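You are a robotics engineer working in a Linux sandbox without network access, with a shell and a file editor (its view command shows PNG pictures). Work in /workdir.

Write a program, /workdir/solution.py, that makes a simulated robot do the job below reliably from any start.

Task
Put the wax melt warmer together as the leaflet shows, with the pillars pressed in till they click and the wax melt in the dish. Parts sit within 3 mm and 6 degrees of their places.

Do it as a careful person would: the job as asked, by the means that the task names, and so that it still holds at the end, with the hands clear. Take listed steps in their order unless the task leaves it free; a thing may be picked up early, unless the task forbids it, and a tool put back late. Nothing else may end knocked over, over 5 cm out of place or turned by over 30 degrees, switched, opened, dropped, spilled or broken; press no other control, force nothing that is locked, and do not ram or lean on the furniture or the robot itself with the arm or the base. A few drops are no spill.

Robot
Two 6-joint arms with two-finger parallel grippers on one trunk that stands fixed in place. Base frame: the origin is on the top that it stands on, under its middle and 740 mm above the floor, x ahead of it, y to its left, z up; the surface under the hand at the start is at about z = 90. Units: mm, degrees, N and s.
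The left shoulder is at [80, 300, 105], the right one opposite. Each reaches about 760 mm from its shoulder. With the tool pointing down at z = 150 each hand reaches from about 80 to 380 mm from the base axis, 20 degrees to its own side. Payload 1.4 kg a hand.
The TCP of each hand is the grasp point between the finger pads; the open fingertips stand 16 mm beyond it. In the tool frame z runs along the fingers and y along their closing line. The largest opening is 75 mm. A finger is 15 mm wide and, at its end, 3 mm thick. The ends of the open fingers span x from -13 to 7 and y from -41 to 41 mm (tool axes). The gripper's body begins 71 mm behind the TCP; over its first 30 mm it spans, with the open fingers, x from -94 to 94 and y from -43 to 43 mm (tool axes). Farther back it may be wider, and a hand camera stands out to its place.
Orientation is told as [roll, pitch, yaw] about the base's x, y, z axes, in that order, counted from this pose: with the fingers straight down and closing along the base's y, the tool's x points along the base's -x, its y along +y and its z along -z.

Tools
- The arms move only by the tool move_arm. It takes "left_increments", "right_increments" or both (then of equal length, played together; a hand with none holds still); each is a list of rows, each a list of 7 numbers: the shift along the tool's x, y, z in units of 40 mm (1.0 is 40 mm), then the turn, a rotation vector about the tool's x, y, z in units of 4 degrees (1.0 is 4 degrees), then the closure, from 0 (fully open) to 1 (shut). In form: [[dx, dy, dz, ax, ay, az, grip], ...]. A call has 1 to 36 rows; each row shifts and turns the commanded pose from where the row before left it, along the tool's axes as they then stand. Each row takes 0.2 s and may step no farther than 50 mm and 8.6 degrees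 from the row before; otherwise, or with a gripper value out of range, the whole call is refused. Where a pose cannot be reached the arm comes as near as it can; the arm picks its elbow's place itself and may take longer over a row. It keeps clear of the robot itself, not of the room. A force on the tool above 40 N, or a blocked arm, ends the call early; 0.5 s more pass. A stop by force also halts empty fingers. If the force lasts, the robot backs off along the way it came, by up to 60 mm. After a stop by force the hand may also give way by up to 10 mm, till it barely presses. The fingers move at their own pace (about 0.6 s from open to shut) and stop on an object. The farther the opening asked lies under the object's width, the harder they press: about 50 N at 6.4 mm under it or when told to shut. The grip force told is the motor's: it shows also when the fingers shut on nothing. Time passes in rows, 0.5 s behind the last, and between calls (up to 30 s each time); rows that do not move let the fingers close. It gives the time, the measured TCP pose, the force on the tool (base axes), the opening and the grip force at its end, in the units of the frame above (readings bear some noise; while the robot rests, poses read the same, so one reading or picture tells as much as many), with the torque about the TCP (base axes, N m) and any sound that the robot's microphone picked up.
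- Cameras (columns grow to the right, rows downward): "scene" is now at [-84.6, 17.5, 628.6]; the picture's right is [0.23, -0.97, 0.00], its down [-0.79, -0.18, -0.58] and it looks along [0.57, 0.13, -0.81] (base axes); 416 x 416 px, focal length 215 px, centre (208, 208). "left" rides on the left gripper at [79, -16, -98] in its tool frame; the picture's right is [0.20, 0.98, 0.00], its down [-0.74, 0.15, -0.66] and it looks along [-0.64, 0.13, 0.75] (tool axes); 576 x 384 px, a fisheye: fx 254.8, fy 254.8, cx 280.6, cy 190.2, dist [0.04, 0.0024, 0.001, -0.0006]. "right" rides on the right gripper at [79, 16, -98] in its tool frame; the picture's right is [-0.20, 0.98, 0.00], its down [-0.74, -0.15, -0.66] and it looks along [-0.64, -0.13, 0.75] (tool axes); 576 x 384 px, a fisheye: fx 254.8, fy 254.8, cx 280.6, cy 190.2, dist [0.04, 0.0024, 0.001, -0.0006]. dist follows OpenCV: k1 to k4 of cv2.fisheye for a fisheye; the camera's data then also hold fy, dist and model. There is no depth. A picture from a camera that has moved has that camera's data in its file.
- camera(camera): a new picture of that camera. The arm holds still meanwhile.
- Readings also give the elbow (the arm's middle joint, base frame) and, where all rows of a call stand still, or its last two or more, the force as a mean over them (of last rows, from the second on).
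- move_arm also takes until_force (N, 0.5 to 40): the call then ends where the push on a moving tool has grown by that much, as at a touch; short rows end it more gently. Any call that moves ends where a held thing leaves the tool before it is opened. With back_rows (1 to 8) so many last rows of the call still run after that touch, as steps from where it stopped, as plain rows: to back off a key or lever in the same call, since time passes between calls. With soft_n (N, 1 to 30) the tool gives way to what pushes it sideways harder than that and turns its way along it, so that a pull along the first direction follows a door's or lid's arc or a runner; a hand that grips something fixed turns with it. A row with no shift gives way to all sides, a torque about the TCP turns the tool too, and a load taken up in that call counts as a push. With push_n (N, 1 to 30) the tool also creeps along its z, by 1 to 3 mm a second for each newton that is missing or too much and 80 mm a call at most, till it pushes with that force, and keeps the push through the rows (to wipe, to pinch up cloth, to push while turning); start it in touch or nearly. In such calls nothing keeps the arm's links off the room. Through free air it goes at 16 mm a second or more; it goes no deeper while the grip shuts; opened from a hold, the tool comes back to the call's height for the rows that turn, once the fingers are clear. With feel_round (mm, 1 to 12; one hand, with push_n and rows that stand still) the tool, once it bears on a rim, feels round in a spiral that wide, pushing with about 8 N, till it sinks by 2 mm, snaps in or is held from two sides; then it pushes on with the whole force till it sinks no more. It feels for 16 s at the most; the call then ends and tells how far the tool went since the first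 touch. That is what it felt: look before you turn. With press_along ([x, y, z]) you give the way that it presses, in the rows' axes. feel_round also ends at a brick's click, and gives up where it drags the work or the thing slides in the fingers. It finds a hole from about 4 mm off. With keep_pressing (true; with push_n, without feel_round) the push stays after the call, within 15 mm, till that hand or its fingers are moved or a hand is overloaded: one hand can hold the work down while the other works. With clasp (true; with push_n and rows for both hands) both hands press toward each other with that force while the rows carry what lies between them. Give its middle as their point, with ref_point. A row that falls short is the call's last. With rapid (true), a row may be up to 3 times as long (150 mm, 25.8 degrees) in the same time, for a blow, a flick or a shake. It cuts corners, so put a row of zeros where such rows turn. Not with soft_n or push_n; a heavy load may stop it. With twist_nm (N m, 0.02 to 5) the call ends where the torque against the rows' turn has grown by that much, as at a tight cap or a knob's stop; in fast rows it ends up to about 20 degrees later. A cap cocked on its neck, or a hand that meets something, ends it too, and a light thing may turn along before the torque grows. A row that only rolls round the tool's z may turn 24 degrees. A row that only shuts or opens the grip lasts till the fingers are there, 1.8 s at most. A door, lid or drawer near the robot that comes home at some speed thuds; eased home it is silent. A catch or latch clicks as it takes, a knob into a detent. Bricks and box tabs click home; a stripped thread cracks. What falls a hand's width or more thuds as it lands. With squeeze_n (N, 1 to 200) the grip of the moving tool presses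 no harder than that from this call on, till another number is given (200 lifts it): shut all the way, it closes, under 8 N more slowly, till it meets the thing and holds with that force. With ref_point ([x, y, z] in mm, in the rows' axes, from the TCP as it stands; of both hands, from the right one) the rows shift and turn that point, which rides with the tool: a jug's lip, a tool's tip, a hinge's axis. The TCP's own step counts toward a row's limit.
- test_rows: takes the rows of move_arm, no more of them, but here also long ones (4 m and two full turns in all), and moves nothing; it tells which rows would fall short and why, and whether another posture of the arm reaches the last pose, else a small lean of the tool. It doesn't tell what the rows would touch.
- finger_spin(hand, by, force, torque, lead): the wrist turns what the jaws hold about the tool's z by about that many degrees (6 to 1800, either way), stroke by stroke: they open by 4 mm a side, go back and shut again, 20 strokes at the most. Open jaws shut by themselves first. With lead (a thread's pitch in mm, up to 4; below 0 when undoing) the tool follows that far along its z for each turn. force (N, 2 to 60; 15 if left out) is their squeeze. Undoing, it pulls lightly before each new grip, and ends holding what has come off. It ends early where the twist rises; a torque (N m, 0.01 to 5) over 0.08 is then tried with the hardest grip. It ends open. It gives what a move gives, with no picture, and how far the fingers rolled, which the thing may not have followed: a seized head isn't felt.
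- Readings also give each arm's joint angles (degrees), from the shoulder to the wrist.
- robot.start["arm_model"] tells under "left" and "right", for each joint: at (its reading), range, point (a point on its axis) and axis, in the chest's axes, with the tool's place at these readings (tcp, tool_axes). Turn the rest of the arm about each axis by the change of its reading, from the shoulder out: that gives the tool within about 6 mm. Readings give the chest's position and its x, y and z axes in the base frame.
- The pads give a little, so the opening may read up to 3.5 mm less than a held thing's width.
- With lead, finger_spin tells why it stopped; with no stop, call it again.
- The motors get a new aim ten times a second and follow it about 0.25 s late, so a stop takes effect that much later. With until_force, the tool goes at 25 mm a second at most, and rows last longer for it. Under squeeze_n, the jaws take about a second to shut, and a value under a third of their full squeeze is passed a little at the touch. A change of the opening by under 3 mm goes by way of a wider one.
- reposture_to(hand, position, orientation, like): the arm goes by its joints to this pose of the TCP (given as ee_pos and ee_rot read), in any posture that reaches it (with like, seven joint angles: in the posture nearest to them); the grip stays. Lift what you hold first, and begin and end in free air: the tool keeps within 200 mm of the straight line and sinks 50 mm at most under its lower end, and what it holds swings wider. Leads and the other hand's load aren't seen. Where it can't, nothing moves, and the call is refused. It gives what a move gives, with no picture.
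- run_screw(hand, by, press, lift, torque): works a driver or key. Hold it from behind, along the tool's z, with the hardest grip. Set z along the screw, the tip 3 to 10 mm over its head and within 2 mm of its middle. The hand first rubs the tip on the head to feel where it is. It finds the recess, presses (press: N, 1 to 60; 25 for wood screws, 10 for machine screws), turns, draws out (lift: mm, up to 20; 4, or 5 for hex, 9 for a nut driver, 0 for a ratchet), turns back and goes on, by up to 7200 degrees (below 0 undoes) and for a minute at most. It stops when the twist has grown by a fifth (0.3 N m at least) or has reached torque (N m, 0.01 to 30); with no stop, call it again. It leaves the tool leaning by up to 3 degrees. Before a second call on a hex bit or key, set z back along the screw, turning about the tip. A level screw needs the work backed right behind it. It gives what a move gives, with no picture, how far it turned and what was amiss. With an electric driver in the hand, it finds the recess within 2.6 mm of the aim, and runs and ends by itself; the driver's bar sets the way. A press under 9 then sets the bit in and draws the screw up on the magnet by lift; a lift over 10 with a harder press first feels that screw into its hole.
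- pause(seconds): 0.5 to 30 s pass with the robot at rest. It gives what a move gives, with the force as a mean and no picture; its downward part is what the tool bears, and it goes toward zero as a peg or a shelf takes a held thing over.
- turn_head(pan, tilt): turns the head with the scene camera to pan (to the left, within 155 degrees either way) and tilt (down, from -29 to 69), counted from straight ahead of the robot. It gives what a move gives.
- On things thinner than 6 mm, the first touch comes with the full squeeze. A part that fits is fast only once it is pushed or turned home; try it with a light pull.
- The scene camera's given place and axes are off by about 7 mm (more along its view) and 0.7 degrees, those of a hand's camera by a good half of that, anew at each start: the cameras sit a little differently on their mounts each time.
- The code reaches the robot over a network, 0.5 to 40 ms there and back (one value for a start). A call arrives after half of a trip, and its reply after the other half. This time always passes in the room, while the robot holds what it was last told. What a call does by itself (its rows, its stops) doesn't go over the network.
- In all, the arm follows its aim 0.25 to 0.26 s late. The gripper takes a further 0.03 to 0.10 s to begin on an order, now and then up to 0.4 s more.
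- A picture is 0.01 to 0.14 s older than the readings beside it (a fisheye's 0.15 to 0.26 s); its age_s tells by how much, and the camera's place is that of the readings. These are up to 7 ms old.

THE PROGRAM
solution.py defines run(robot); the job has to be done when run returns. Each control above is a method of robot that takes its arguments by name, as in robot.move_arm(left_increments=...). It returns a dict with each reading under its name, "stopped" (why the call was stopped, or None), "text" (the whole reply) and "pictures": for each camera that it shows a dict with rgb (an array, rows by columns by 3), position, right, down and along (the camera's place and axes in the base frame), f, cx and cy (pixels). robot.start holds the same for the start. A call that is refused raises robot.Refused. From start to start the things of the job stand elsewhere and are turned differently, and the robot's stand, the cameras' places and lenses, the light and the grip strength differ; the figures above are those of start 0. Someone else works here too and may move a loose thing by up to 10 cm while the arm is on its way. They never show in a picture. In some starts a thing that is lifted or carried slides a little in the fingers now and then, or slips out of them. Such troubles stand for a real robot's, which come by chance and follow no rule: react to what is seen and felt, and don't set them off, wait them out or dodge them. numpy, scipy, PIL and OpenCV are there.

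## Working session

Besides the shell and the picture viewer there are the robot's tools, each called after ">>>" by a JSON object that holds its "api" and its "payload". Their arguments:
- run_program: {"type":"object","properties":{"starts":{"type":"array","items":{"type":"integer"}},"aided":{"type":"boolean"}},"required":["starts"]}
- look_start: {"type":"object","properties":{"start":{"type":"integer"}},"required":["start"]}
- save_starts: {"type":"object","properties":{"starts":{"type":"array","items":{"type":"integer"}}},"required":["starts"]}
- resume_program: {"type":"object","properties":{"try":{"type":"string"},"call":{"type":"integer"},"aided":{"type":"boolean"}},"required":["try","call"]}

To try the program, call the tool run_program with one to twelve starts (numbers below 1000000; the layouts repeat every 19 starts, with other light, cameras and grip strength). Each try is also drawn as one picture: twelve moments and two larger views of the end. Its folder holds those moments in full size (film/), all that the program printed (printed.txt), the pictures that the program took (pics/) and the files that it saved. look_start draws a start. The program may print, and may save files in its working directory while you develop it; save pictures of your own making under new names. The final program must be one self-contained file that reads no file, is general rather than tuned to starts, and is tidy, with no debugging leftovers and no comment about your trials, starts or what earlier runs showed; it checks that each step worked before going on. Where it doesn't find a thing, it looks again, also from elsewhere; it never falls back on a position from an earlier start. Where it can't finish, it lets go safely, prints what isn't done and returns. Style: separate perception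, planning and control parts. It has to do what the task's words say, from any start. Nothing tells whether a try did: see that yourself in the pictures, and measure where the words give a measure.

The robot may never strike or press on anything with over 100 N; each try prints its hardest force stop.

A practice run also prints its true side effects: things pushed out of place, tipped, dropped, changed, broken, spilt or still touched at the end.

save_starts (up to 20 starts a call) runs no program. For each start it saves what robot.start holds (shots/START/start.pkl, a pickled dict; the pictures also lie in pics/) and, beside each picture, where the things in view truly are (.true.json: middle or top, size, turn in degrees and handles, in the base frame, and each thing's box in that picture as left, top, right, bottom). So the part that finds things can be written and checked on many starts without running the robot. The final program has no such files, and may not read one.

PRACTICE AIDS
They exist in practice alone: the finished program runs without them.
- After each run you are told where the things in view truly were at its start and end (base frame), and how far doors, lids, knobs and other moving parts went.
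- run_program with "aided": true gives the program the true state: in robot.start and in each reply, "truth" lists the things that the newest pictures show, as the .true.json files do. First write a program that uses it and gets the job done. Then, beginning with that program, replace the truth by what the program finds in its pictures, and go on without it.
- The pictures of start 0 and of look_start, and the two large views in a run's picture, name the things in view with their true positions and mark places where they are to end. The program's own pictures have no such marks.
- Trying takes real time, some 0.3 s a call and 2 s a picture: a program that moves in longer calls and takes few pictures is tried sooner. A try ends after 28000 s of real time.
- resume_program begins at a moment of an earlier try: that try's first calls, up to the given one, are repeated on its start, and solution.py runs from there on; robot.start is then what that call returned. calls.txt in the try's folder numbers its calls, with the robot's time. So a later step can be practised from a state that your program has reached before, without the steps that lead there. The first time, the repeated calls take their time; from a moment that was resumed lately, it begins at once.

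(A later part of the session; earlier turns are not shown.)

```bash
cd /workdir; cat src/d_calibration.py src/e_world.py
```

```text
# ======================================================================================
# Perception: learning from the pictures how far the robot's readings are off
# ======================================================================================

class Unknowns:
    """Some numbers to be estimated, each expected to be zero within its spread."""

    def __init__(self, spread):
        self.spread = np.asarray(spread, float)
        self.values = np.zeros(len(self.spread))


class Spot(Unknowns):
    """The place where a thing has stood on the table for some pictures."""

    def __init__(self, guess, round_shape, spread=40.0):
        super().__init__((spread, spread, 0.05, 0.03, 0.03, 1.0 if round_shape else 10.0))
        self.guess = upright(guess[0, 3], guess[1, 3], 0.0, bearing(guess[:2, 0]))

    @property
    def pose(self):
        return self.guess @ step_pose(self.values)


class SceneCamera(Unknowns):
    """The head's camera sits a little differently than told."""

    NOISE = np.diag(np.array([1.5, 1.5, 4.0, 0.15, 0.15, 0.15]) ** 2)

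    def __init__(self):
        super().__init__((6.0, 6.0, 10.0, 1.0, 1.0, 0.8))

    def place(self, view):
        """The camera's pose, its slopes over the unknowns, and its scatter from picture to picture."""
        return view.told_pose @ step_pose(self.values), np.eye(6), self.NOISE


class ArmModel(Unknowns):
    """An arm as it truly is: its footing, joint offsets, sag under its weight, and camera mount."""

    FOOTING, OFFSETS, SAG, MOUNT = slice(0, 6), slice(6, 12), slice(12, 18), slice(18, 24)
    PLAY = np.array([0.13, 0.06, 0.06, 0.08, 0.08, 0.15])
    NOISE = np.diag(np.array([0.3, 0.3, 0.5, 0.1, 0.1, 0.1]) ** 2)

    def __init__(self, side, told_mount):
        super().__init__(np.r_[3.0, 3.0, 2.0, 0.4, 1.5, 0.3, np.full(6, 2.0),
                               0.01, 0.4, 1.0, 1.2, 1.0, 0.01, 2.5, 2.7, 5.0, 0.25, 0.25, 0.3])
        self.side, self.told_mount = side, told_mount

    @property
    def mount(self):
        return self.told_mount @ step_pose(self.values[self.MOUNT])

    @property
    def footing(self):
        return pose(shoulder(self.side)) @ step_pose(self.values[self.FOOTING]) @ pose(-shoulder(self.side))

    @staticmethod
    def _levers(joints):
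        """Roughly how much of the arm's weight bears on each joint."""
        upper, fore, hand, swing = np.sin(np.radians(
            [joints[1], joints[1] + joints[2] - 14.0, joints[1:4].sum() - 180.0, joints[4] - 90.0]))
        return np.array([0.0, upper + fore, fore, hand, swing, 0.0])

    def _bend(self, joints):
        return self.values[self.OFFSETS] + self.values[self.SAG] * self._levers(joints)

    def tool(self, joints):
        """Where the tool truly is at these told joint angles."""
        return self.footing @ forward(self.side, joints + self._bend(joints))

    def joints(self, tool):
        """The told joint angles at which the tool is truly at this pose."""
        true = joints_for(self.side, inverse(self.footing) @ tool)
        return true - self._bend(true - self._bend(true))

    def place(self, view):
        """The camera's pose, its slopes over the unknowns, and its scatter from picture to picture."""
        tool, points, axes = arm_chain(self.side, view.joints + self._bend(view.joints))
        camera = tool @ self.mount
        carry = adjoint(inverse(camera))
        turns = carry @ np.c_[np.radians(np.cross(points, axes)), axes].T
        slopes = np.c_[carry @ adjoint(pose(shoulder(self.side))), turns, turns * self._levers(view.joints), np.eye(6)]
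        return self.footing @ camera, slopes, (turns * self.PLAY ** 2) @ turns.T + self.NOISE


class Calibration:
    """A robust least-squares estimate of the cameras' errors and the things' spots from all sightings."""

    FINGER_NOISE = np.diag(np.array([0.4, 0.4, 0.8, 0.2, 0.2, 0.2]) ** 2)

    def __init__(self, cameras):
        self.sightings, self.columns, self.covariance = [], {}, np.zeros((0, 0))
        for camera in cameras:
            self._enrol(camera)

    def _enrol(self, unknowns):
        first = len(self.covariance)
        self.columns[unknowns] = slice(first, first + len(unknowns.spread))
        self.covariance = block_diag(self.covariance, np.diag(unknowns.spread ** 2))

    def _predict(self, view, spot):
        """A spot's pose in the camera's frame, its slopes over all unknowns, and its scatter.

        With no spot it is the pose of the camera's own hand.
        """
        slopes = np.zeros((6, len(self.covariance)))
        if spot is None:
            seen = inverse(view.camera.mount)
            slopes[:, self.columns[view.camera]][:, ArmModel.MOUNT] = -adjoint(inverse(seen))
            return seen, slopes, self.FINGER_NOISE
        camera, camera_slopes, scatter = view.camera.place(view)
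        seen = inverse(camera) @ spot.pose
        carry = adjoint(inverse(seen))
        slopes[:, self.columns[view.camera]] = -carry @ camera_slopes
        if spot in self.columns:
            slopes[:, self.columns[spot]] = np.eye(6)
        return seen, slopes, carry @ scatter @ carry.T

    def expect(self, view, spot):
        """Where a spot should be seen in the camera's frame, and the covariance of that."""
        seen, slopes, scatter = self._predict(view, spot)
        if spot is not None and spot not in self.columns:
            scatter = scatter + np.diag(spot.spread ** 2)
        return seen, slopes @ self.covariance @ slopes.T + scatter

    def add(self, view, spot, fit):
        if spot is not None and spot not in self.columns:
            self._enrol(spot)
        stamp = SimpleNamespace(camera=view.camera, joints=view.joints, told_pose=view.told_pose)
        self.sightings.append((stamp, spot, fit.pose, fit.own_step, 3.0 * fit.own_covariance))
        for newest in (self.sightings[-1], None):
            self._improve(newest)

    def _improve(self, trusted):
        values = np.concatenate([unknowns.values for unknowns in self.columns])
        normal = np.diag(np.concatenate([unknowns.spread for unknowns in self.columns]) ** -2)
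        pull = normal @ values
        for sighting in self.sightings:
            view, spot, fitted, step, covariance = sighting
            seen, slopes, scatter = self._predict(view, spot)
            error = step_between(fitted, seen) - step
            weight = np.linalg.inv(covariance + scatter)
            if sighting is not trusted:
                weight = weight / (1.0 + error @ weight @ error / 15.0)
            normal += slopes.T @ weight @ slopes
            pull += slopes.T @ weight @ error
        self.covariance = np.linalg.inv(normal)
        values -= self.covariance @ pull
        for unknowns, columns in self.columns.items():
            unknowns.values = values[columns]


# ======================================================================================
# Perception: what stands where
# ======================================================================================

class Thing:
    """A part or a piece of furniture. Its members stand on it and their poses are told in its frame."""

    def __init__(self, shape, where):
        self.shape, self.pose, self.members, self.spot = shape, where, [], None

    @property
    def period(self):
        """The yaw after which it looks the same, with all that stands on it."""
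        pillars = sum(member.shape is PILLAR for member in self.members)
        return 360.0 if pillars in (1, 2) else self.shape.period

    def solids(self, without=None):
        parts = [(self, self.pose)] + [(member, self.pose @ member.pose) for member in self.members]
        return [part.shape.solid().placed(where) for part, where in parts if part is not without]

    def edges(self, eye):
        """The edges of it and its members, in its frame, without those that they hide from each other."""
        parts = [(self.shape, np.eye(4))] + [(member.shape, member.pose) for member in self.members]
        solids = [shape.cover().placed(where) for shape, where in parts]
        rows = [moved_edges(where, shape.edges(apply(inverse(where), eye))) for shape, where in parts]
        return np.vstack([own[~hidden(eye, own[:, :3], solids[:k] + solids[k + 1:], 1.5)]
                          for k, own in enumerate(rows)])


def hidden(eye, points, solids, margin):
    result = np.zeros(len(points), bool)
    for solid in solids:
        result |= solid.hides(eye, points, margin)
    return result


def score_places(view, shape, centres):
    """How well a shape fits the view when it stands at each of centres, and its best yaw there."""
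    scores, yaws = np.zeros(len(centres)), np.zeros(len(centres))
    tried = np.arange(len(centres))
    if shape.tint is not None:
        colours = view.colours(view.pixels(centres + (0, 0, shape.height)))
        tried = tried[colours @ shape.tint[:3] < colours.mean(1) * (shape.tint.sum() - 0.12)]
    if not len(tried):
        return scores, yaws
    to_camera, eye = inverse(view.pose), view.pose[:3, 3]
    toward = eye - centres[tried]
    pixel = np.percentile(np.linalg.norm(toward, axis=1), 30) / view.focal
    blur = float(np.clip(np.round(1.2 * max(shape.spacing, shape.lever / 25.0) / pixel) / 2, 0.6, 4.0))
    bearings = np.degrees(np.arctan2(toward[:, 1], toward[:, 0]))
    facing = to_camera[:3, :3] @ Rotation.from_euler("z", bearings[:, None], degrees=True).as_matrix()
    typical_eye = np.array([np.median(np.hypot(toward[:, 0], toward[:, 1])), 0.0, eye[2]])
    by_turn = []
    for angle in shape.turns:
        rows = shape.outline(turn(2, -angle) @ typical_eye)
        rows = moved_edges(upright(0, 0, 0, angle), rows[::len(rows) // 45 + 1])
        by_turn.append(edge_scores(view, rows, facing, apply(to_camera, centres[tried]), blur))
    scores[tried], yaws[tried] = np.max(by_turn, 0), bearings + np.take(shape.turns, np.argmax(by_turn, 0))
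    if shape is not LEAFLET:
        likely = scores > 0.1
        around = direction(np.arange(0.0, 360.0, 22.5)) * (shape.radius + 10.0) + (0, 0, shape.height / 2)
        scores[likely] *= np.minimum(view.bare(view.pixels(centres[likely, None] + around)).mean(1) / 0.75, 1.0)
    return scores, yaws


def within_reach(points):
    """Tells which points of the table lie before the robot and could be reached by an arm."""
    reach = np.min([np.linalg.norm(points[:, :2] - shoulder(side)[:2], axis=1) for side in SIDES], 0)
    return (reach > 70.0) & (reach < 680.0) & (points[:, 0] > 20.0) & (np.hypot(points[:, 0], points[:, 1]) > 70.0)


class World:
    """Keeps the things, finds them in views and learns the robot's errors from each sighting."""

    GOOD_SHARE, GOOD_COUNT, MOST_SURPRISE = 0.55, 16, 5.0

    def __init__(self, cameras):
        self.things, self.calibration = {}, Calibration(cameras)

    def solids(self, without=None):
        return [solid for thing in self.things.values() for solid in thing.solids(without)]

    def place(self, view):
        view.pose = view.camera.place(view)[0]

    def sight_fingers(self, view, opening):
        """Learns from the open fingers in a view how the camera sits on its hand."""
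        expected, covariance = self.calibration.expect(view, None)
        rows = finger_edges(inverse(expected)[:3, 3], opening)
        places = np.vstack([square_grid(10.0, 1.25) + (0, 0, depth) for depth in range(-15, 16, 3)]) + expected[:3, 3]
        scores = edge_scores(view, rows, np.broadcast_to(expected[:3, :3], (len(places), 3, 3)), places, 2.5)
        fit = Fit(view, lambda where: rows, expected, covariance, pose(places[scores.argmax()], expected[:3, :3]))
        if fit.share < 0.8 or fit.surprise > self.MOST_SURPRISE:
            return False
        self.calibration.add(view, None, fit)
        return True

    def sight_held(self, view, load):
        """Fits a part in the fingers, also if it has slid or turned there. Tells whether it was seen."""
        to_camera, carry = inverse(view.camera.mount), adjoint(inverse(load.gripped))
        around = view.fingers + [solid.placed(inverse(view.pose)) for solid in self.solids()]

        def edges_at(where):
            rows = load.shape.edges(inverse(where)[:3, 3])
            return rows[~hidden(np.zeros(3), apply(where, rows[:, :3]), around, 0.5)]

        def fitted(expected, spread):
            return Fit(view, edges_at, to_camera @ expected, (carry * np.square(spread)) @ carry.T,
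                       reaches=(3, 3, 2, 2), tolerance=load.shape.tolerance)

        fit = fitted(load.gripped, load.spread)
        down = -(view.pose @ to_camera)[2, :3] * (1.0, 0.0, 1.0)
        slips = np.array(list(itertools.product(np.arange(-3.0, 12.1, 1.0), np.arange(-3.0, 3.1, 1.0), np.arange(-20.0, 20.1, 1.0))))
        pinch = pose((0.0, 0.0, 10.0))
        turned = {angle: pinch @ pose(rotation=turn(1, angle)) @ inverse(pinch) @ load.gripped for angle in set(slips[:, 2])}
        slid = np.array([turned[angle] for angle in slips[:, 2]])
        slid[:, :3, 3] += np.outer(slips[:, 0], down) + np.outer(slips[:, 1], np.cross((0, 1, 0), down))
        seen = to_camera @ slid
        scores = edge_scores(view, edges_at(to_camera @ load.gripped), seen[:, :3, :3], seen[:, :3, 3], 1.0)
        guess = slid[np.argmax(scores - np.abs(slips) @ (0.003, 0.012, 0.003))]
        other = fitted(guess, load.spread)
        if other.count > 1.1 * fit.count + 2 and other.share > fit.share and self._good(other):
            fit, load.gripped = other, view.camera.mount @ other.pose
        self.last = fit
        if self._good(fit):
            load.pose = view.camera.mount @ fit.pose
        return self._good(fit)

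    def sight_member(self, view, thing, member, spread):
        """Fits one member on its own, just after its thing was sighted. Gives its pose in the thing's frame."""
        to_camera = inverse(view.pose)
        around = [solid.placed(to_camera) for solid in self.solids(without=member)] + view.blockers
        middle = apply(to_camera @ thing.pose @ member.pose, (0.0, 0.0, member.shape.height - 1.0))
        around = [solid for solid in around if solid.distance(middle) > 0.0 or isinstance(solid, Cup)]

        def edges_at(where):
            rows = member.shape.edges(inverse(where)[:3, 3])
            return rows[~hidden(np.zeros(3), apply(where, rows[:, :3]), around, 1.5)]

        fit = Fit(view, edges_at, to_camera @ thing.pose @ member.pose, np.diag(spread) ** 2,
                  tolerance=member.shape.tolerance)
        return inverse(thing.pose) @ view.pose @ fit.pose if self._good(fit) else None

    def _good(self, fit):
        return fit.share >= self.GOOD_SHARE and fit.count >= self.GOOD_COUNT and fit.surprise <= self.MOST_SURPRISE

    def discover(self, views, shape, **region):
        """Searches the views for a shape and keeps the first find that bears a closer fit."""
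        for merit, where in self.search(views, shape, **region):
            if merit < shape.least_merit:
                break
            thing = self.things.get(shape) or Thing(shape, where)
            if shape is RACK and shape not in self.things:
                thing.members = [Thing(PILLAR, slot) for slot in RACK.slots]
            if thing.period == 360.0 and shape is not LEAFLET or len(shape.turns) == 1:
                where = upright(where[0, 3], where[1, 3], 0.0, bearing(thing.pose[:2, 0]))
            found = False
            for view in sorted(views, key=lambda view: np.linalg.norm(view.pose[:3, 3] - where[:3, 3])):
                found = self.sight(view, thing, None if found else where) is not None or found
            if found:
                self.things[shape], thing.pose = thing, thing.spot.pose if len(views) > 1 else thing.pose
                return thing
        return None

    def search(self, views, shape, centre=(350.0, 50.0, 0.0), reach=560.0, slack=6.0):
        """The likeliest places of a shape on the table, over all views, as scores and poses."""
        grid = square_grid(reach, shape.spacing) + (centre[0], centre[1], 0.0)
        side, grow = int(round(len(grid) ** 0.5)), 2 * int(slack / shape.spacing) + 1
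        others = [solid for thing in self.things.values() if thing.shape is not shape for solid in thing.solids()]
        free = np.flatnonzero(within_reach(grid))
        for solid in others:
            free = free[solid.distance(grid[free] + (0, 0, 4.0)) > -2.0]
        total, count, best, yaws, first, second = np.zeros((6, len(grid)))
        for view in views:
            self.place(view)
            tops = grid[free] + (0, 0, shape.height)
            shown = view.shows(view.pixels(tops))
            seen = free[shown][~hidden(view.pose[:3, 3], tops[shown], others + view.blockers_placed(), 2.0)]
            scores = np.zeros(len(grid))
            scores[seen], turned = score_places(view, shape, grid[seen])
            yaws[seen] = np.where(scores[seen] > best[seen], turned, yaws[seen])
            best = np.maximum(best, scores)
            scores = cv2.dilate(scores.reshape(side, side), np.ones((grow, grow))).ravel()
            first, second = np.maximum(first, scores), np.maximum(second, np.minimum(first, scores))
            total[seen] += scores[seen]
            count[seen] += 1
        merit, found = (total / (count + 0.3) + np.where(count > 1, second, 0.7 * first)) / 2, []
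        while len(found) < 4 and merit.max() > 0.1:
            away = np.linalg.norm(grid - grid[merit.argmax()], axis=1)
            index = np.argmax(np.where(away <= 1.5 * slack + shape.spacing, best, 0.0))
            found.append((float(merit.max()), upright(*grid[index], yaws[index])))
            merit[away < shape.radius + 2 * slack + 10.0] = 0.0
        return found

    def visible_edges(self, view, thing):
        """A function that gives the edges of a thing that the view can show at a pose in its frame."""
        to_camera = inverse(view.pose)
        solids = [solid.placed(to_camera) for other in self.things.values() if other is not thing
                  for solid in other.solids()] + view.blockers

        def edges_at(where):
            rows = thing.edges(inverse(where)[:3, 3])
            return rows[~hidden(np.zeros(3), apply(where, rows[:, :3]), solids, 2.5)]
        return edges_at

    def sight(self, view, thing, guess=None):
        """Fits a thing near its last place, or near guess, and notes where it is. Gives the fit, if any."""
        self.place(view)
        round_shape = thing.shape.period is None
        edges_at = self.visible_edges(view, thing)
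        known = thing.spot if guess is None else None
        spot = known or Spot(thing.pose if guess is None else guess, round_shape, 4.0)
        expected, covariance = self.calibration.expect(view, spot)
        start = self._slide(view, edges_at, expected, np.clip(3 * np.sqrt(covariance[:2, :2].trace()), 6.0, 60.0))
        if start is None:
            return None
        if not round_shape:
            start = self._spin(view, thing, edges_at, start)
        for spot in ([known] if known else []) + [Spot(view.pose @ start, round_shape)]:
            fit = Fit(view, edges_at, *self.calibration.expect(view, spot), start=start, tolerance=thing.shape.tolerance)
            if self._good(fit):
                self.calibration.add(view, spot, fit)
                self.place(view)
                thing.spot, thing.pose = spot, view.pose @ fit.pose
                return fit
        return None

    @staticmethod
    def _slide(view, edges_at, where, reach):
        """Slides a pose over the table to where its edges meet the picture best."""
        rows = edges_at(where)
        if len(rows) < 12:
            return None
        pixel = np.linalg.norm(where[:3, 3]) / view.focal
        blur = 1.5 if reach < 15 * pixel else 2.5
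        places = apply(where, square_grid(reach, max(blur * pixel * 0.8, reach / 25)))
        scores = edge_scores(view, rows[::len(rows) // 120 + 1],
                             np.broadcast_to(where[:3, :3], (len(places), 3, 3)), places, blur)
        return pose(places[scores.argmax()], where[:3, :3])

    @staticmethod
    def _spin(view, thing, edges_at, where):
        """Turns a pose to the yaw at which its edges meet the picture best."""
        if thing.shape in (BASE, RING):
            where = Fit(view, edges_at, where, np.diag([5.0, 5.0, 3.0, 1.0, 1.0, 0.1]) ** 2, reaches=(4, 3)).pose
        half = 60.0 if thing.shape in (BASE, RING) else 12.0
        eye = inverse(where)[:3, 3]
        rows = [thing.shape.marks(eye) if half > 12 else thing.shape.edges(eye)]
        rows += [moved_edges(member.pose, member.shape.edges(apply(inverse(member.pose), eye)))
                 for member in thing.members if member.shape is PILLAR]
        angles = np.arange(-half, half, 1.0)
        spins = where[:3, :3] @ Rotation.from_euler("z", angles[:, None], degrees=True).as_matrix()
        scores = edge_scores(view, np.vstack(rows), spins, np.broadcast_to(where[:3, 3], (len(angles), 3)), 1.0)
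        return pose(where[:3, 3], spins[np.argmax(scores - 0.03 * np.abs(angles) / half)])
```

```bash
cd /workdir; cat src/f_planning.py src/g_control.py
```

```text
# ======================================================================================
# Planning: grips, postures and routes
# ======================================================================================

class Grip:
    """How a part is taken and set down.

    width: of what the fingers close on; opening: before they close; tips: the fingertips' height over the
    part's underside; aside: how far the part's middle lies from the fingers; lift: what draws it out of
    where it stands; entry: how deep it goes into its seat; headroom: the height over the seat at which
    it arrives.
    """

    def __init__(self, width, opening, tips, pinch, squeeze, entry, aside=0.0, lift=16.0, headroom=30.0, release=10.0):
        self.width, self.opening, self.tips, self.pinch, self.squeeze = width, opening, tips, pinch, squeeze
        self.entry, self.aside, self.lift, self.headroom, self.release = entry, aside, lift, headroom, release

    def tool(self, part, heading, pitch, side=1.0):
        """The tool's pose on a part that stands upright at a pose."""
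        rotation = hand_rotation(heading, pitch)
        height = self.tips + np.max(FINGERTIP @ -rotation[2])
        level = part[:3, :3] @ turn(2, -bearing(part[:2, 0]))
        reach = (rotation @ (0.0, side * self.aside, self.pinch)) * (1.0, 1.0, 0.0)
        return pose(part[:3, 3], level) @ pose((0, 0, height) - reach, rotation)


FINGERTIP = np.array([[7.0, 0.0, 17.0], [-6.0, 0.0, 15.0]])
GRIPS = {
    TEALIGHT: Grip(38.0, 62.0, 6.8, 11.0, 14.0, 5.0, headroom=22.0),
    PILLAR: Grip(15.0, 40.0, 61.0, 0.0, 60.0, 11.0, lift=22.0, headroom=36.0),
    RING: Grip(29.0, 50.0, 1.3, 11.0, 45.0, 9.0, aside=39.5, headroom=24.0),
    DISH: Grip(58.0, 75.0, 15.0, 7.0, 22.0, 11.0, headroom=26.0),
    MELT: Grip(28.0, 52.0, 7.0, 10.0, 12.0, 17.0, headroom=32.0, release=6.0),
}
APPROACH = 45.0


def box_points(low, high, spacing):
    """Points on the surface of a box."""
    lines = [np.linspace(a, b, int((b - a) / spacing) + 2) for a, b in zip(low, high)]
    points = np.stack(np.meshgrid(*lines), -1).reshape(-1, 3)
    return points[((points == low) | (points == high)).any(1)]


def shape_points(shape):
    """Points on the surface of a round part."""
    count = int(np.clip(shape.radius * 0.7, 8, 32))
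    around = direction(np.arange(count) * 360.0 / count)
    return np.vstack([around * radius + (0, 0, height) for radius in np.arange(shape.radius, 5.0, -14.0)
                      for height in np.linspace(0.0, shape.height, int(shape.height / 14) + 2)])


def finger_points(opening):
    points = []
    for depth in (16.0, 8.0, -2.0, -12.0, -22.0, -34.0, -46.0, -58.0):
        rear, thick = -17.5 + 0.81 * depth, 7.2 - 0.3 * depth
        across = [(x, 0.0) for x in np.linspace(rear, 8.0, int((8.0 - rear) / 12) + 2)] + [(8.0, thick), (rear / 2, thick / 2)]
        points += [(x, sign * (opening / 2 + y), depth) for x, y in across for sign in (-1, 1)]
    return np.array(points)


class Planner:
    """Chooses postures and routes for one arm that keep its hand and load clear of everything."""

    PITCHES = (5.0, 10.0, 15.0, 20.0, 25.0, 30.0, 35.0, 40.0, 45.0, 50.0)
    TWISTS = np.arange(-90.0, 91.0, 15.0)
    LEAST_ROOM, AMPLE_ROOM = 4.0, 20.0

    def __init__(self, model, obstacles, opening, load=None):
        """load is the shape of what the hand holds, with its pose in the tool frame."""
        self.model, self.side, self.obstacles = model, model.side, obstacles
        camera = box_points((-14.0,) * 3, (14.0,) * 3, 14.0) + model.mount[:3, 3]
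        bracket = np.linspace(model.mount[:3, 3], (10.0, 0.0, -130.0), 6)
        self.body = np.vstack([box_points((-94.0, -66.0, -100.0), (14.0, 66.0, -60.0), 17.0),
                               box_points((-80.0, -38.0, -230.0), (-8.0, 38.0, -120.0), 38.0), camera, bracket])
        self.points = np.vstack([self.body, finger_points(opening)]
                                + ([apply(load[1], shape_points(load[0]))] if load else []))

    def azimuth(self, point):
        return bearing(point[:2] - shoulder(self.side)[:2])

    def radius(self, point):
        return float(np.linalg.norm(point[:2] - shoulder(self.side)[:2]))

    def reaches(self, tool, margin=0.0):
        joints = self.model.joints(tool)
        return bool(np.all(joints > JOINT_LOW + margin) and np.all(joints < JOINT_HIGH - margin))

    def room(self, tool, passing=False):
        """The room round the hand and its load. At work, guided by sight, the fingers need less of it."""
        points, split = apply(tool, self.points), len(self.body)
        gaps = points[:, 2].copy()
        if not passing:
            gaps[split:] = np.inf
        for solid in self.obstacles + link_solids(self.side, joints_for(self.side, tool))[:1]:
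            if solid.distance(tool[:3, 3]) < 200.0:
                gaps = np.minimum(gaps, solid.distance(points))
        return float(min(gaps[:split].min() - 3.0, gaps[split:].min() * (1.0 if passing else 2.0)))

    def posture_cost(self, tools):
        """How awkward it is to work at the first of these poses and to pass through the others."""
        if not all(self.reaches(tool, 1.0) for tool in tools):
            return np.inf
        room = min(self.room(tool) for tool in tools)
        if room < self.LEAST_ROOM:
            return np.inf
        joints = self.model.joints(tools[0])
        return ((joints[5] / 55.0) ** 2 + (max(self.AMPLE_ROOM - room, 0.0) / 7.0) ** 2
                + (max(50.0 - joints[2], 0.0) / 12.0) ** 2 + (max(joints[2] - 150.0, 0.0) / 12.0) ** 2
                + (self.radius(tools[0][:3, 3]) / 400.0) ** 2)

    def taking_cost(self, grip, tool):
        return self.posture_cost([tool, backed(tool, APPROACH), raised(tool, grip.lift)])

    def best_setting(self, grip, held, seat, period):
        """The best tool pose, and its cost, that puts a held part on a seat that has a period of yaw."""
        tool = seat @ inverse(held)
        facing = self.azimuth(seat[:3, 3]) - bearing(np.cross(tool[:3, 1], (0, 0, 1)))
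        turns = facing + self.TWISTS if period is None else np.arange(0.0, 360.0, period)
        tools = [seat @ upright(0, 0, 0, angle) @ inverse(held) for angle in turns]
        costs = [self.posture_cost([tool, raised(tool, grip.headroom), backed(raised(tool, 12.0), 30.0)])
                 for tool in tools]
        return tools[int(np.argmin(costs))], min(costs)

    def perch(self, tool, radius, height):
        """A pose in the same direction from the shoulder, tipped only as far as the height needs."""
        azimuth = self.azimuth(tool[:3, 3])
        position = shoulder(self.side) * (1, 1, 0) + radius * direction(azimuth) + (0, 0, height)
        for tip in (0.0, 5.0, -8.0, 10.0, -16.0, 15.0, 20.0, 25.0):
            perch = pose(position, turn(2, azimuth) @ turn(1, -tip) @ turn(2, -azimuth) @ tool[:3, :3])
            if self.reaches(perch, 1.0):
                return perch
        return None

    def through(self, stations):
        """Poses in short steps along the joint-space legs between stations."""
        path = [stations[0]]
        for start, end in zip(stations, stations[1:]):
            first, last = self.model.joints(start), self.model.joints(end)
            step = step_between(start, end)
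            count = int(max(np.linalg.norm(step[:3]) / 22.0, np.linalg.norm(step[3:]) / 5.0,
                            np.abs(last - first).max() / 7.0, abs(last[0] - first[0]) * self.radius(end[:3, 3]) / 1300.0)) + 1
            if np.abs(step).max() > 0.05:
                path += [self.model.tool(first + (last - first) * k / count) for k in range(1, count + 1)]
        return path

    def route(self, start, goal):
        """The best way to a goal: it swings at the smaller of the two reaches and rises only as needed."""
        ends = [(tool, self.radius(tool[:3, 3]), tool[2, 3]) for tool in (start, goal)]
        inner, low = min(end[1] for end in ends), min(end[2] for end in ends)
        swing = abs(wrap(self.azimuth(start[:3, 3]) - self.azimuth(goal[:3, 3])))
        options = [[start, goal]] if swing < 12.0 else []
        for radius, height in itertools.product({max(inner, 170.0), max(inner - 90.0, 170.0), 200.0},
                                                (low, low + 30.0, low + 60.0, 165.0, 200.0, 235.0)):
            perches = [self.perch(tool, radius, height) for tool, _, _ in ends]
            rises = [self.perch(tool, own, height) if height > level + 5.0 else None for tool, own, level in ends]
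            if height >= low and all(perch is not None for perch in perches):
                for first, last in itertools.product(*[[None] + [rise] * (rise is not None) for rise in rises]):
                    options.append([station for station in (start, first, *perches, last, goal) if station is not None])
        least = min(self.room(start, True) - 1.5, self.room(goal, True) - 1.5, self.LEAST_ROOM + 2.0)
        best, best_cost = None, np.inf
        for stations in sorted(options, key=self._length):
            cost = self._length(stations) / 60.0
            if cost >= best_cost:
                break
            path = self.through(stations)
            for tool in path[1:-1]:
                room = self.room(tool, True)
                cost += np.inf if room < least else (max(self.AMPLE_ROOM - room, 0.0) / 6.0) ** 2
                if cost >= best_cost:
                    break
            else:
                best, best_cost = path, cost
        return best

    @staticmethod
    def _length(stations):
        return sum(np.linalg.norm(step_between(start, end) * (1, 1, 1, 2, 2, 2)) for start, end in zip(stations, stations[1:]))


def plan_transfer(model, pick_obstacles, seat_obstacles, shape, part, seat, pitches=Planner.PITCHES):
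    """The best way for one arm to take a part and set it on a seat: its cost, heading, pitch and side."""
    grip, best = GRIPS[shape], (np.inf, None)
    taking = Planner(model, pick_obstacles, grip.opening)
    for pitch, side in itertools.product(pitches, (1.0, -1.0) if grip.aside else (1.0,)):
        tipping, setting_cost = ((pitch - 13.0) / 14.0) ** 2, None
        if tipping >= best[0]:
            continue
        for twist in sorted(taking.TWISTS, key=abs):
            heading = taking.azimuth(part[:3, 3]) + twist
            tool = grip.tool(part, heading, pitch, side)
            cost = tipping + (setting_cost if setting_cost and shape.period is None else 0.0)
            if cost + (twist / 80.0) ** 2 >= best[0] or (cost := tipping + taking.taking_cost(grip, tool)) >= best[0]:
                continue
            if seat is not None and (setting_cost is None or shape.period):
                held = inverse(tool) @ part
                setting = Planner(model, seat_obstacles, grip.width + 10.0)
                setting_cost = setting.best_setting(grip, held, seat, shape.period)[1]
            best = min(best, (cost + (setting_cost or 0.0), (heading, pitch, side)), key=lambda option: option[0])
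    return best


# ======================================================================================
# Control: one arm, moved in true poses
# ======================================================================================

class Trouble(Exception):
    """A step did not work out."""


class Dropped(Trouble):
    """A part has left the fingers."""


class Arm:
    MOST_ROWS = 36
    WIND_UP = np.array([0.8, 0.0, 0.0, 0.0, 0.9, 0.9])

    def __init__(self, robot, side):
        self.robot, self.side, self.load = robot, side, None
        self._note(robot.start)
        self.closure, self.aim, self.clicks = 0.0, self.told, 0
        self.model = ArmModel(side, inverse(self.told) @ View(robot.start["pictures"][side]).told_pose)

    def _note(self, reply):
        rotation = Rotation.from_euler("xyz", reply[self.side + "_ee_rot"], degrees=True).as_matrix()
        self.told = pose(reply[self.side + "_ee_pos"], rotation @ POINTING_DOWN)
        self.opening = reply[self.side + "_gripper_width"]

    @property
    def joints(self):
        return joints_for(self.side, self.told)

    @property
    def pose(self):
        return self.model.tool(self.joints)

    def solids(self):
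        return link_solids(self.side, self.joints) + [solid.placed(self.pose) for solid in hand_solids(self.opening)]

    def _send(self, steps, **options):
        """Sends steps as rows; tells whether all of them were made."""
        rows = [[*map(float, np.r_[step[:3] / 40.0, step[3:] / 4.0]), float(self.closure)] for step in steps]
        for first in range(0, len(rows), self.MOST_ROWS):
            reply = self.robot.move_arm(**{self.side + "_increments": rows[first:first + self.MOST_ROWS]}, **options)
            self._note(reply)
            self.clicks += any(sound in reply.get("heard", "") for sound in ("snap", "click"))
            if self.load and self.opening < self.load.width - 4.0:
                raise Dropped("the " + self.load.shape.name + " slipped out of the fingers")
            if reply["stopped"] or any("out of reach" in key for key in reply):
                return False
        return True

    def follow(self, path, pace=30.0, **options):
        """Goes through true poses, at most pace mm a row; tells whether it came to the end."""
        steps, last = [], self.told
        for goal in path:
            goal = forward(self.side, self.model.joints(goal))
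            whole = step_between(last, goal)
            count = int(max(np.linalg.norm(whole[:3]) / pace, np.linalg.norm(whole[3:]) / 7.0)) + 1
            marks = [last @ step_pose(whole * k / count) for k in range(count + 1)]
            steps += [step_between(start, end) for start, end in zip(marks, marks[1:])]
            last = goal
        arrived = self._send(steps, **options)
        self.aim = last if arrived else self.told
        return arrived

    def edge_to(self, goal):
        """Comes down to goal with every joint arriving from the same side, so that its friction repeats."""
        self.follow([self.model.tool(self.model.joints(raised(goal, 6.0)) + self.WIND_UP), goal], pace=6.5)

    def lower(self, goal, force):
        """Goes slowly to goal or till it meets that force, and then stops pressing."""
        self.follow([goal], pace=3.0, until_force=force)
        lead = step_between(self.aim, self.told)
        if np.linalg.norm(lead[:3]) > 1.8:
            self._send([lead])

    def open_to(self, opening):
        self.closure = float(np.clip(1.0 - opening / FULL_OPENING, 0.0, 1.0))
        self._send([np.zeros(6)])

    def shut(self, squeeze):
        self.closure = 1.0
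        self._send([np.zeros(6)] * 2, squeeze_n=squeeze)
```

```bash
cd /workdir; cat src/h_job.py dev/trace.py; cat ed.py lg.py st.py rp.py dev/replay.py
```

```text
# ======================================================================================
# The job
# ======================================================================================

TEALIGHT_SEAT = pose((0.0, 0.0, 17.0))
PILLAR_SEATS = [pose(hole + (0.0, 0.0, 11.0)) for hole in HOLES]
RING_SEAT = pose((0.0, 0.0, 100.0))
DISH_SEAT = pose((0.0, 0.0, 98.0))
MELT_SEAT = pose((0.0, 0.0, 113.5))


class Assembler:
    FIRM_GRIP = np.array([0.6, 0.25, 0.6, 0.5, 1.0, 0.5])
    RING_GRIP = np.array([0.8, 1.2, 0.6, 2.0, 1.5, 2.0])

    def __init__(self, robot):
        self.robot = robot
        self.arms = {side: Arm(robot, side) for side in SIDES}
        self.scene_camera = SceneCamera()
        self.world = World([arm.model for arm in self.arms.values()] + [self.scene_camera])
        self.finger_views = dict.fromkeys(SIDES, 0)

    # ---- Looking ----

    def look(self, arm=None):
        """A new view from an arm's hand, or from the head."""
        name = arm.side if arm else "scene"
        self.robot.pause(seconds=0.5)
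        view = View(self.robot.camera(camera=name)["pictures"][name])
        view.camera = arm.model if arm else self.scene_camera
        if arm:
            arm.told = view.told_pose @ inverse(arm.model.told_mount)
            view.joints = arm.joints
            if arm.opening > 70.0 and self.finger_views[name] < 4:
                self.finger_views[name] += self.world.sight_fingers(view, arm.opening)
            opening = arm.opening + (3.0 if arm.load else 0.0)
            view.fingers = [solid.placed(inverse(arm.model.mount)) for solid in hand_solids(opening)]
        self.world.place(view)
        others = FIXED_SOLIDS + [solid for other in self.arms.values() if other is not arm for solid in other.solids()]
        view.blockers = view.fingers + [solid.placed(inverse(view.pose)) for solid in others]
        if arm and arm.load:
            self.world.sight_held(view, arm.load)
            view.blockers.append(arm.load.shape.solid().placed(inverse(arm.model.mount) @ arm.load.pose))
        return view

    def locate(self, view, thing):
        """Finds a thing in a view, where it was or wherever nearby it has been moved to."""
        return bool(self.world.sight(view, thing)
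                    or self.world.discover([view], thing.shape, centre=thing.pose[:3, 3], reach=150.0, slack=0.0))

    def lookout(self, arm, azimuth, radius=190.0):
        position = shoulder(arm.side) + radius * direction(azimuth) + (0, 0, 80.0)
        return pose(position, hand_rotation(azimuth, 11.0))

    def survey(self):
        left, right = self.arms["left"], self.arms["right"]
        for arm in (right, left):
            start = arm.pose
            azimuth = bearing(start[:3, 3] - shoulder(arm.side))
            arm.follow([pose((start[0, 3], start[1, 3], max(start[2, 3], 160.0)), hand_rotation(azimuth, 9.0))])
            self.travel(arm, self.lookout(arm, azimuth))
        self.travel(left, self.lookout(left, 85.0))
        views = [self.look()]
        for arm, azimuths in ((left, (50.0, 10.0, -25.0, -60.0)), (right, (50.0, 10.0))):
            for azimuth in azimuths:
                self.travel(arm, self.lookout(arm, azimuth))
                views.append(self.look(arm))
                if azimuth == -60.0:
                    self.travel(arm, self.lookout(arm, -10.0))
                    views.append(self.look())
        heads = [view for view in views if view.camera is self.scene_camera]
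        self.world.discover(heads, LEAFLET, slack=5.0)
        for shape, slack in ((RING, 20.0), (BASE, 10.0), (RACK, 10.0), (MELT, 5.0), (DISH, 5.0), (TEALIGHT, 5.0)):
            self.world.discover(views, shape, slack=slack)
        for thing in self.world.things.values():
            thing.pose = thing.spot.pose

    # ---- Moving ----

    def obstacles(self, arm, without=None):
        others = [solid for other in self.arms.values() if other is not arm for solid in other.solids()]
        return self.world.solids(without) + FIXED_SOLIDS + others

    def seat_obstacles(self, arm, shape, without=None):
        """What a hand has to keep clear of at a seat: all but what the part goes onto."""
        stand = self.world.things[BASE]
        solids = [solid for thing in self.world.things.values() if thing is not stand for solid in thing.solids(without)]
        if shape is PILLAR:
            solids += stand.solids()[1:]
        return solids + FIXED_SOLIDS

    def travel(self, arm, goal):
        load = (arm.load.shape, arm.load.pose) if arm.load else None
        path = Planner(arm.model, self.obstacles(arm), arm.opening, load).route(arm.pose, goal)
        if path is None:
            raise Trouble("no clear way for the " + arm.side + " hand")
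        if len(path) > 1 and not arm.follow(path[1:]):
            raise Trouble("the " + arm.side + " hand was stopped on its way")

    def park(self, arm):
        self.travel(arm, self.lookout(arm, 10.0 * SIDES[arm.side]))

    # ---- Taking and setting ----

    def part_pose(self, thing, member):
        return thing.pose if member is None else thing.pose @ member.pose

    def plan(self, arm, thing, member, seat):
        part = member or thing
        return plan_transfer(arm.model, self.world.solids(part) + FIXED_SOLIDS, self.seat_obstacles(arm, part.shape, part),
                             part.shape, self.part_pose(thing, member), seat)

    def take(self, arm, thing, member, seat):
        part = member or thing
        grip = GRIPS[part.shape]
        arm.open_to(grip.opening)
        planned_for = None
        for _ in range(6):
            where = self.part_pose(thing, member)
            change = step_between(planned_for, where) if planned_for is not None else np.full(6, np.inf)
            if np.linalg.norm(change[:3]) > 12.0 or (part.shape.period and abs(change[5]) > 10.0):
                how, planned_for = self.plan(arm, thing, member, seat)[1], where
                if how is None:
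                    raise Trouble("the " + part.shape.name + " is out of reach")
                self.travel(arm, backed(grip.tool(where, *how), APPROACH))
            else:
                hover = backed(grip.tool(where, *how), APPROACH)
                if np.linalg.norm(hover[:3, 3] - arm.pose[:3, 3]) < 4.0:
                    break
                arm.follow([hover])
            if not self.locate(self.look(arm), thing):
                raise Trouble("the " + thing.shape.name + " is not where it was")
        for distance in (12.0, 0.0):
            arm.follow([backed(grip.tool(where, *how), distance)], pace=8.0)
            view = self.look(arm)
            self.world.sight(view, thing)
            where = self.part_pose(thing, member)
        held = inverse(arm.pose) @ where
        arm.shut(grip.squeeze)
        if abs(arm.opening - grip.width) > 4.5:
            raise Trouble("the fingers missed the " + part.shape.name)
        if not grip.aside:
            held = pose(rotation=turn(0, np.degrees(np.arctan(held[1, 2] / held[2, 2])))) @ held
            held[1, 3] = 0.0
        arm.load = SimpleNamespace(shape=part.shape, gripped=held, pose=held, width=arm.opening,
                                   spread=self.RING_GRIP if grip.aside else self.FIRM_GRIP)
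        if member:
            thing.members.remove(member)
        else:
            del self.world.things[thing.shape]
        arm.follow([raised(arm.pose, grip.lift)], pace=6.0)
        self.look(arm)

    def offset(self, arm, seat):
        """Looks how far the load lies from its seat: sideways, and above it."""
        stand = self.world.things[BASE]
        if not self.locate(self.look(arm), stand):
            raise Trouble("the base is not where it was")
        step = step_between(stand.pose @ seat, arm.pose @ arm.load.pose)
        twist = np.radians(abs(step[5])) * HOLE_CIRCLE if arm.load.shape.period else 0.0
        return max(np.hypot(step[0], step[1]), twist), step[2]

    def put(self, arm, seat):
        stand, load = self.world.things[BASE], arm.load
        grip = GRIPS[load.shape]

        def over_seat(height):
            return stand.pose @ raised(seat, height) @ inverse(load.pose)

        for _ in range(3):
            aside = np.inf
            for _ in range(4):
                planner = Planner(arm.model, self.seat_obstacles(arm, load.shape), arm.opening + 10.0)
                tool, cost = planner.best_setting(grip, load.pose, stand.pose @ seat, load.shape.period)
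                if not np.isfinite(cost):
                    raise Trouble("the seat is out of reach")
                seat = inverse(stand.pose) @ tool @ load.pose
                self.travel(arm, raised(tool, grip.headroom))
                if self.offset(arm, seat)[0] < 12.0:
                    break
            for _ in range(4):
                arm.edge_to(over_seat(grip.entry + 3.5))
                aside, above = self.offset(arm, seat)
                if aside < 0.9:
                    break
            clicks = arm.clicks
            for force in (11.0, 18.0):
                arm.lower(over_seat(-2.0), force)
                aside, above = self.offset(arm, seat)
                if not 2.2 < above < grip.entry - 1.0:
                    break
            if load.shape is PILLAR and above < grip.entry - 2.5:
                for force in (20.0, 34.0):
                    arm.lower(over_seat(-force / 3.0), force)
                    if arm.clicks > clicks:
                        break
                aside, above = self.offset(arm, seat)
            if above < 2.5 or arm.clicks > clicks:
                break
            arm.follow([raised(arm.pose, grip.headroom - above)], pace=6.0)
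        else:
            raise Trouble("the " + load.shape.name + " does not go into its seat")
        member = Thing(load.shape, seat)
        stand.members.append(member)
        arm.load = None
        arm.open_to(min(arm.opening + grip.release, FULL_OPENING))
        arm.follow([raised(arm.pose, grip.lift), backed(raised(arm.pose, grip.lift), 25.0)], pace=10.0)
        view = self.look(arm)
        self.world.sight(view, stand)
        found = self.world.sight_member(view, stand, member, (1.0, 1.0, 0.4, 0.4, 0.4, 1.0))
        if found is not None and load.shape is not PILLAR:
            member.pose = pose((found[0, 3], found[1, 3], seat[2, 3]), seat[:3, :3])

    def fit_part(self, shape, seat):
        stand, options = self.world.things[BASE], []
        for arm in self.arms.values():
            thing, member = self.world.things[RACK if shape is PILLAR else shape], None
            if shape is PILLAR:
                member = min(thing.members, key=lambda pillar: np.linalg.norm((thing.pose @ pillar.pose)[:3, 3] - shoulder(arm.side)))
                free = [hole for hole in PILLAR_SEATS
                        if all(np.linalg.norm(hole[:3, 3] - other.pose[:3, 3]) > 10.0 for other in stand.members)]
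                seat = max(free, key=lambda hole: np.linalg.norm((stand.pose @ hole)[:3, 3] - shoulder(arm.side)))
            cost = self.plan(arm, thing, member, stand.pose @ seat)[0] + (0.0 if arm is self.working else 2.0)
            options.append((cost, arm, thing, member, seat))
        cost, arm, thing, member, seat = min(options, key=lambda option: option[0])
        if arm is not self.working:
            self.park(self.working)
            self.working = arm
        self.take(arm, thing, member, stand.pose @ seat)
        self.put(arm, seat)

    def run(self):
        self.survey()
        self.working = self.arms["left"]
        for shape, seat in ((TEALIGHT, TEALIGHT_SEAT), (PILLAR, None), (PILLAR, None), (PILLAR, None),
                            (RING, RING_SEAT), (DISH, DISH_SEAT), (MELT, MELT_SEAT)):
            self.fit_part(shape, seat)
        self.park(self.working)


def run(robot):
    Assembler(robot).run()


# ---------------- development tracing (not part of the final program) ----------------
import pickle, traceback, time, sys
np.set_printoptions(precision=2, suppress=True, linewidth=220)
class Trace:
    out=None; calls=[]; npic=0; fits=[]; view=None
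def say(*a): print(*a,file=Trace.out,flush=True)
class Recorder:
    def __init__(s,robot):
        s._r=robot;s.start=robot.start;s.Refused=robot.Refused;Trace.calls.append(('start',{},s._slim(robot.start)))
    def _slim(s,r):
        r=dict(r)
        if r.get('pictures'):
            r['pictures']={k:dict(v,rgb=cv2.imencode('.png',np.asarray(v['rgb']))[1]) for k,v in r['pictures'].items()}
        return r
    def __getattr__(s,name):
        def call(**kw):
            r=getattr(s._r,name)(**kw);Trace.calls.append((name,kw,s._slim(r)));n=len(Trace.calls)-1
            if name=='camera': say(f"#{n} picture {kw['camera']}");Trace.truth=r.get('truth')
            elif name!='pause':
                h='left' if 'left_increments' in kw else 'right'
                extra={k:v for k,v in r.items() if k not in s.start and k!='taken' and 'stopped' not in k and 'allow' not in k and 'mean' not in k}
                say(f"#{n} {name} {h} n={len(kw.get(h+'_increments',[]))} t={r.get('time_s')}",{k:v for k,v in kw.items() if 'increments' not in k} or '',r.get(h+'_ee_pos'),'F',r.get(h+'_force'),'w',r.get(h+'_gripper_width'),r.get(h+'_gripper_force'),(r['stopped'] or '')[:95],extra or '')
            return r
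        return call
_fit=Fit.__init__
def _fit_init(s,view,*a,**k):
    _fit(s,view,*a,**k);Trace.last=s
Fit.__init__=_fit_init
def _note(view,name,ok):
    f=Trace.last
    if f is None: return 'no fit'
    if hasattr(f,'rows'): Trace.fits.append((view.number,name,ok,view.project(apply(f.pose,f.rows[:,:3])).astype(np.float32),f.matched))
    return f"{'ok ' if ok else 'BAD'} sh {f.share:.2f} n {f.count} sur {f.surprise:.1f}"
_view=View.__init__
def _view_init(s,p): _view(s,p);s.number=len(Trace.calls)-1
View.__init__=_view_init
def _wrap(cls,name,report):
    old=getattr(cls,name)
    def new(s,*a,**k):
        Trace.last=None;r=old(s,*a,**k);report(s,r,*a,**k);return r
    setattr(cls,name,new)
def _p(T): return f"{T[:3,3]} yaw {bearing(T[:2,0]):.1f} tilt {tilt_of(T):.1f}"
_wrap(World,'sight',lambda s,r,view,thing,guess=None: say(f"    sight #{view.number} {thing.shape.name}",_note(view,thing.shape.name,r is not None),_p(thing.pose) if r else ''))
def _held(s,view,load):
    g0=load.gripped
    if not hasattr(load,'first'): load.first=g0
    r=_sh(s,view,load);Trace.last=s.last
    Trace.held.append((view.number,load.shape.name,inverse(view.camera.mount)@load.pose,view.camera.mount,g0,view.pose,[(x.normals,x.offsets) for x in view.fingers]))
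    say(f"    held {load.shape.name} {'SLIP' if load.gripped is not g0 else ''}",_note(view,'held',r),step_between(np.eye(4),load.pose@inverse(load.first)));return r
_sh=World.sight_held;World.sight_held=_held
_wrap(World,'sight',lambda s,r,view,thing,guess=None: Trace.seen.append((view.number,thing.shape.name,inverse(view.pose)@thing.pose,None,None,view.pose,[(x.normals,x.offsets) for x in view.blockers],len(thing.members))) if r else None)
_wrap(Assembler,'offset',lambda s,r,*a: say("    offset",np.array(r)))
_wrap(World,'sight_member',lambda s,r,view,thing,m,spread: say(f"    member {m.shape.name}",_note(view,'member',r is not None),step_between(m.pose,r) if r is not None else ''))
_wrap(World,'search',lambda s,r,views,shape,**k: say(f"    search {shape.name}",[(round(m,2),p[:2,3].round().tolist()) for m,p in r]))
_wrap(Assembler,'plan',lambda s,r,arm,*a: say("    plan",arm.side,round(r[0],1),np.round(r[1]) if r[1] else None))
def _enter(name):
    old=getattr(Assembler,name)
    def new(s,*a,**k):
        say(f"== {name}",*[getattr(x,'side',None) or getattr(x,'name',None) or getattr(getattr(x,'shape',None),'name','') for x in a]);return old(s,*a,**k)
    setattr(Assembler,name,new)
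for _n in ('take','put','fit_part'): _enter(_n)
_trouble=Trouble.__init__
def _trouble_init(s,*a): say('!! TROUBLE',*a);_trouble(s,*a)
Trouble.__init__=_trouble_init
_ainit=Assembler.__init__
def _a_init(s,robot): _ainit(s,robot);Trace.job=s
Assembler.__init__=_a_init
_run=run
def run(robot):
    Trace.out=open('dev.txt','w');Trace.calls=[];Trace.fits=[];Trace.held=[];Trace.seen=[];t0=time.process_time()
    try: _run(Recorder(robot))
    except Exception:
        say(traceback.format_exc());print(traceback.format_exc().strip().split('\n')[-1][-150:])
    for a in Trace.job.arms.values(): say('model',a.side,a.model.values)
    say('cpu',time.process_time()-t0)
    ids={};cal=Trace.job.world.calibration
    S=[(getattr(st.camera,'side','scene'),st.joints,st.told_pose,None if spot is None else ids.setdefault(spot,len(ids)),None if spot is None else spot.pose,p,step,cov) for st,spot,p,step,cov in cal.sightings]
    pickle.dump(dict(S=S,mount={s:a.model.told_mount for s,a in Trace.job.arms.items()},values={s:a.model.values for s,a in Trace.job.arms.items()},seen=Trace.seen,calls=Trace.calls,fits=Trace.fits,held=Trace.held),open('log.pkl','wb'))
def sub(f,a,b):
    f='/workdir/'+f;s=open(f).read()
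    assert s.count(a)==1,(f,a,s.count(a))
    open(f,'w').write(s.replace(a,b))
def between(f,a,b,new):
    f='/workdir/'+f;s=open(f).read()
    assert s.count(a)==1,(f,a,s.count(a))
    i=s.index(a);j=s.index(b,i) if b else len(s)
    open(f,'w').write(s[:i]+new+s[j:])
"""lg.py start [from_pattern] [lines] : compact log"""
import sys,glob,re
d=sys.argv[1]
if not d.startswith('runs'): d=sorted(glob.glob(f'/workdir/runs/*_start{d}'))[-1]
lines=open(d+'/dev.txt').read().split('\n')
pat=sys.argv[2] if len(sys.argv)>2 else '== fit_part'
n=int(sys.argv[3]) if len(sys.argv)>3 else 60
i=next(k for k,l in enumerate(lines) if re.search(pat,l))
for l in [l for l in lines[i:] if ' picture ' not in l][:n]:
    l=re.sub(r' +',' ',l).replace('move_arm ','').replace("'until_force'",'uf').replace('the force on the tool changed by as much as was asked','FORCE').replace('[ ','[').replace(' ]',']')
    print(l[:170])
"""st.py glob : per-run summary of offsets, members, troubles"""
import sys,glob,re
for d in sorted(glob.glob('/workdir/runs/'+sys.argv[1]),key=lambda d:(d.split('_')[0],int(d.split('start')[-1]))):
    t=open(d+'/dev.txt').read();out=[]
    for part in t.split('== fit_part ')[1:]:
        name=part.split('\n')[0].split()[-1][:4]
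        offs=[tuple(float(x) for x in m.split()) for m in re.findall(r'offset \[([^\]]*)\]',part)]
        mem=re.findall(r'member .*? (ok|BAD) +sh (\S+) n (\d+) sur \S+ (?:\[([^\]]*)\])?',part)
        s=name+' '+'/'.join(f'{a:.1f}' for a,b in offs[1:])+(f' h{offs[-1][1]:.1f}' if offs else '')
        if mem: m=mem[-1];s+=f" m{m[1]}"+('' if m[0]=='ok' else 'BAD')+(' (%.1f %.1f %.1f)'%tuple(float(x) for x in m[3].split()[:3]) if m[3] else '')
        n=part.count('SLIP');b=len(re.findall(r'held .* BAD',part));c=len(re.findall(r'sight .* BAD',part))
        s+=(f' SLIP{n}' if n else '')+(f' heldBAD{b}' if b else '')+(f' sightBAD{c}' if c else '')+(' snap' if 'snap' in part else '')
        for tr in re.findall(r'!! TROUBLE (.*)',part): s+=' !!'+tr
        out.append(s)
    print(d.split('/')[-1],re.findall(r'cpu (\d+)',t));print('   '+'\n   '.join(out))
"""Replays a logged run through the current code for as long as the calls agree in kind; collects sightings."""
import sys,glob,pickle,os
def replay(d,src=None,out='/tmp/rp'):
    import cv2,numpy as np
    if not d.startswith('runs'): d=sorted(glob.glob(f'/workdir/runs/*_start{d}'))[-1]
    d=os.path.join('/workdir',d)
    L=pickle.load(open(d+'/log.pkl','rb'))
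    def fat(r):
        r=dict(r)
        if r.get('pictures'): r['pictures']={k:dict(v,rgb=cv2.imdecode(v['rgb'],1)) for k,v in r['pictures'].items()}
        return r
    class End(BaseException): pass
    class R:
        class Refused(Exception): pass
        start=fat(L['calls'][0][2]);i=0
        def __getattr__(s,name):
            def call(**kw):
                R.i+=1
                if R.i>=len(L['calls']) or L['calls'][R.i][0]!=name: raise End()
                return fat(L['calls'][R.i][2])
            return call
    G={'__name__':'sol'};os.makedirs(out,exist_ok=True);os.chdir(out)
    exec(compile(open(src or d+'/solution.py').read(),src or d+'/solution.py','exec'),G)
    try: G['run'](R())
    except End: print('replay ended at',R.i,'of',len(L['calls']))
    os.chdir('/workdir')
    return G,L
if __name__=='__main__':
    for d in sys.argv[1:]:
        G,L=replay(d,out=f'/tmp/rp{os.getpid()}')
        job=G['Trace'].job;cal=job.world.calibration;ids={}
        S=[(getattr(st.camera,'side','scene'),st.joints,st.told_pose,None if spot is None else ids.setdefault(spot,len(ids)),None if spot is None else spot.pose,p,step,cov) for st,spot,p,step,cov in cal.sightings]
        pickle.dump(dict(S=S,mount={s:a.model.told_mount for s,a in job.arms.items()},values={s:a.model.values for s,a in job.arms.items()},truth=L['calls'][0][2].get('truth')),open(f'v/sight_{d.replace("/","_")}.pkl','wb'))
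        print(d,len(S),job.arms['left'].model.values.round(1))
"""helpers to load logged pictures"""
def load(d):
    if not str(d).startswith('runs'): d=sorted(glob.glob(f'/workdir/runs/*_start{d}'))[-1]
    return pickle.load(open(d+'/log.pkl','rb'))
def logged_view(L,n):
    p=dict(list(L['calls'][n][2]['pictures'].values())[0]);p['rgb']=cv2.imdecode(p['rgb'],1);return View(p)
```

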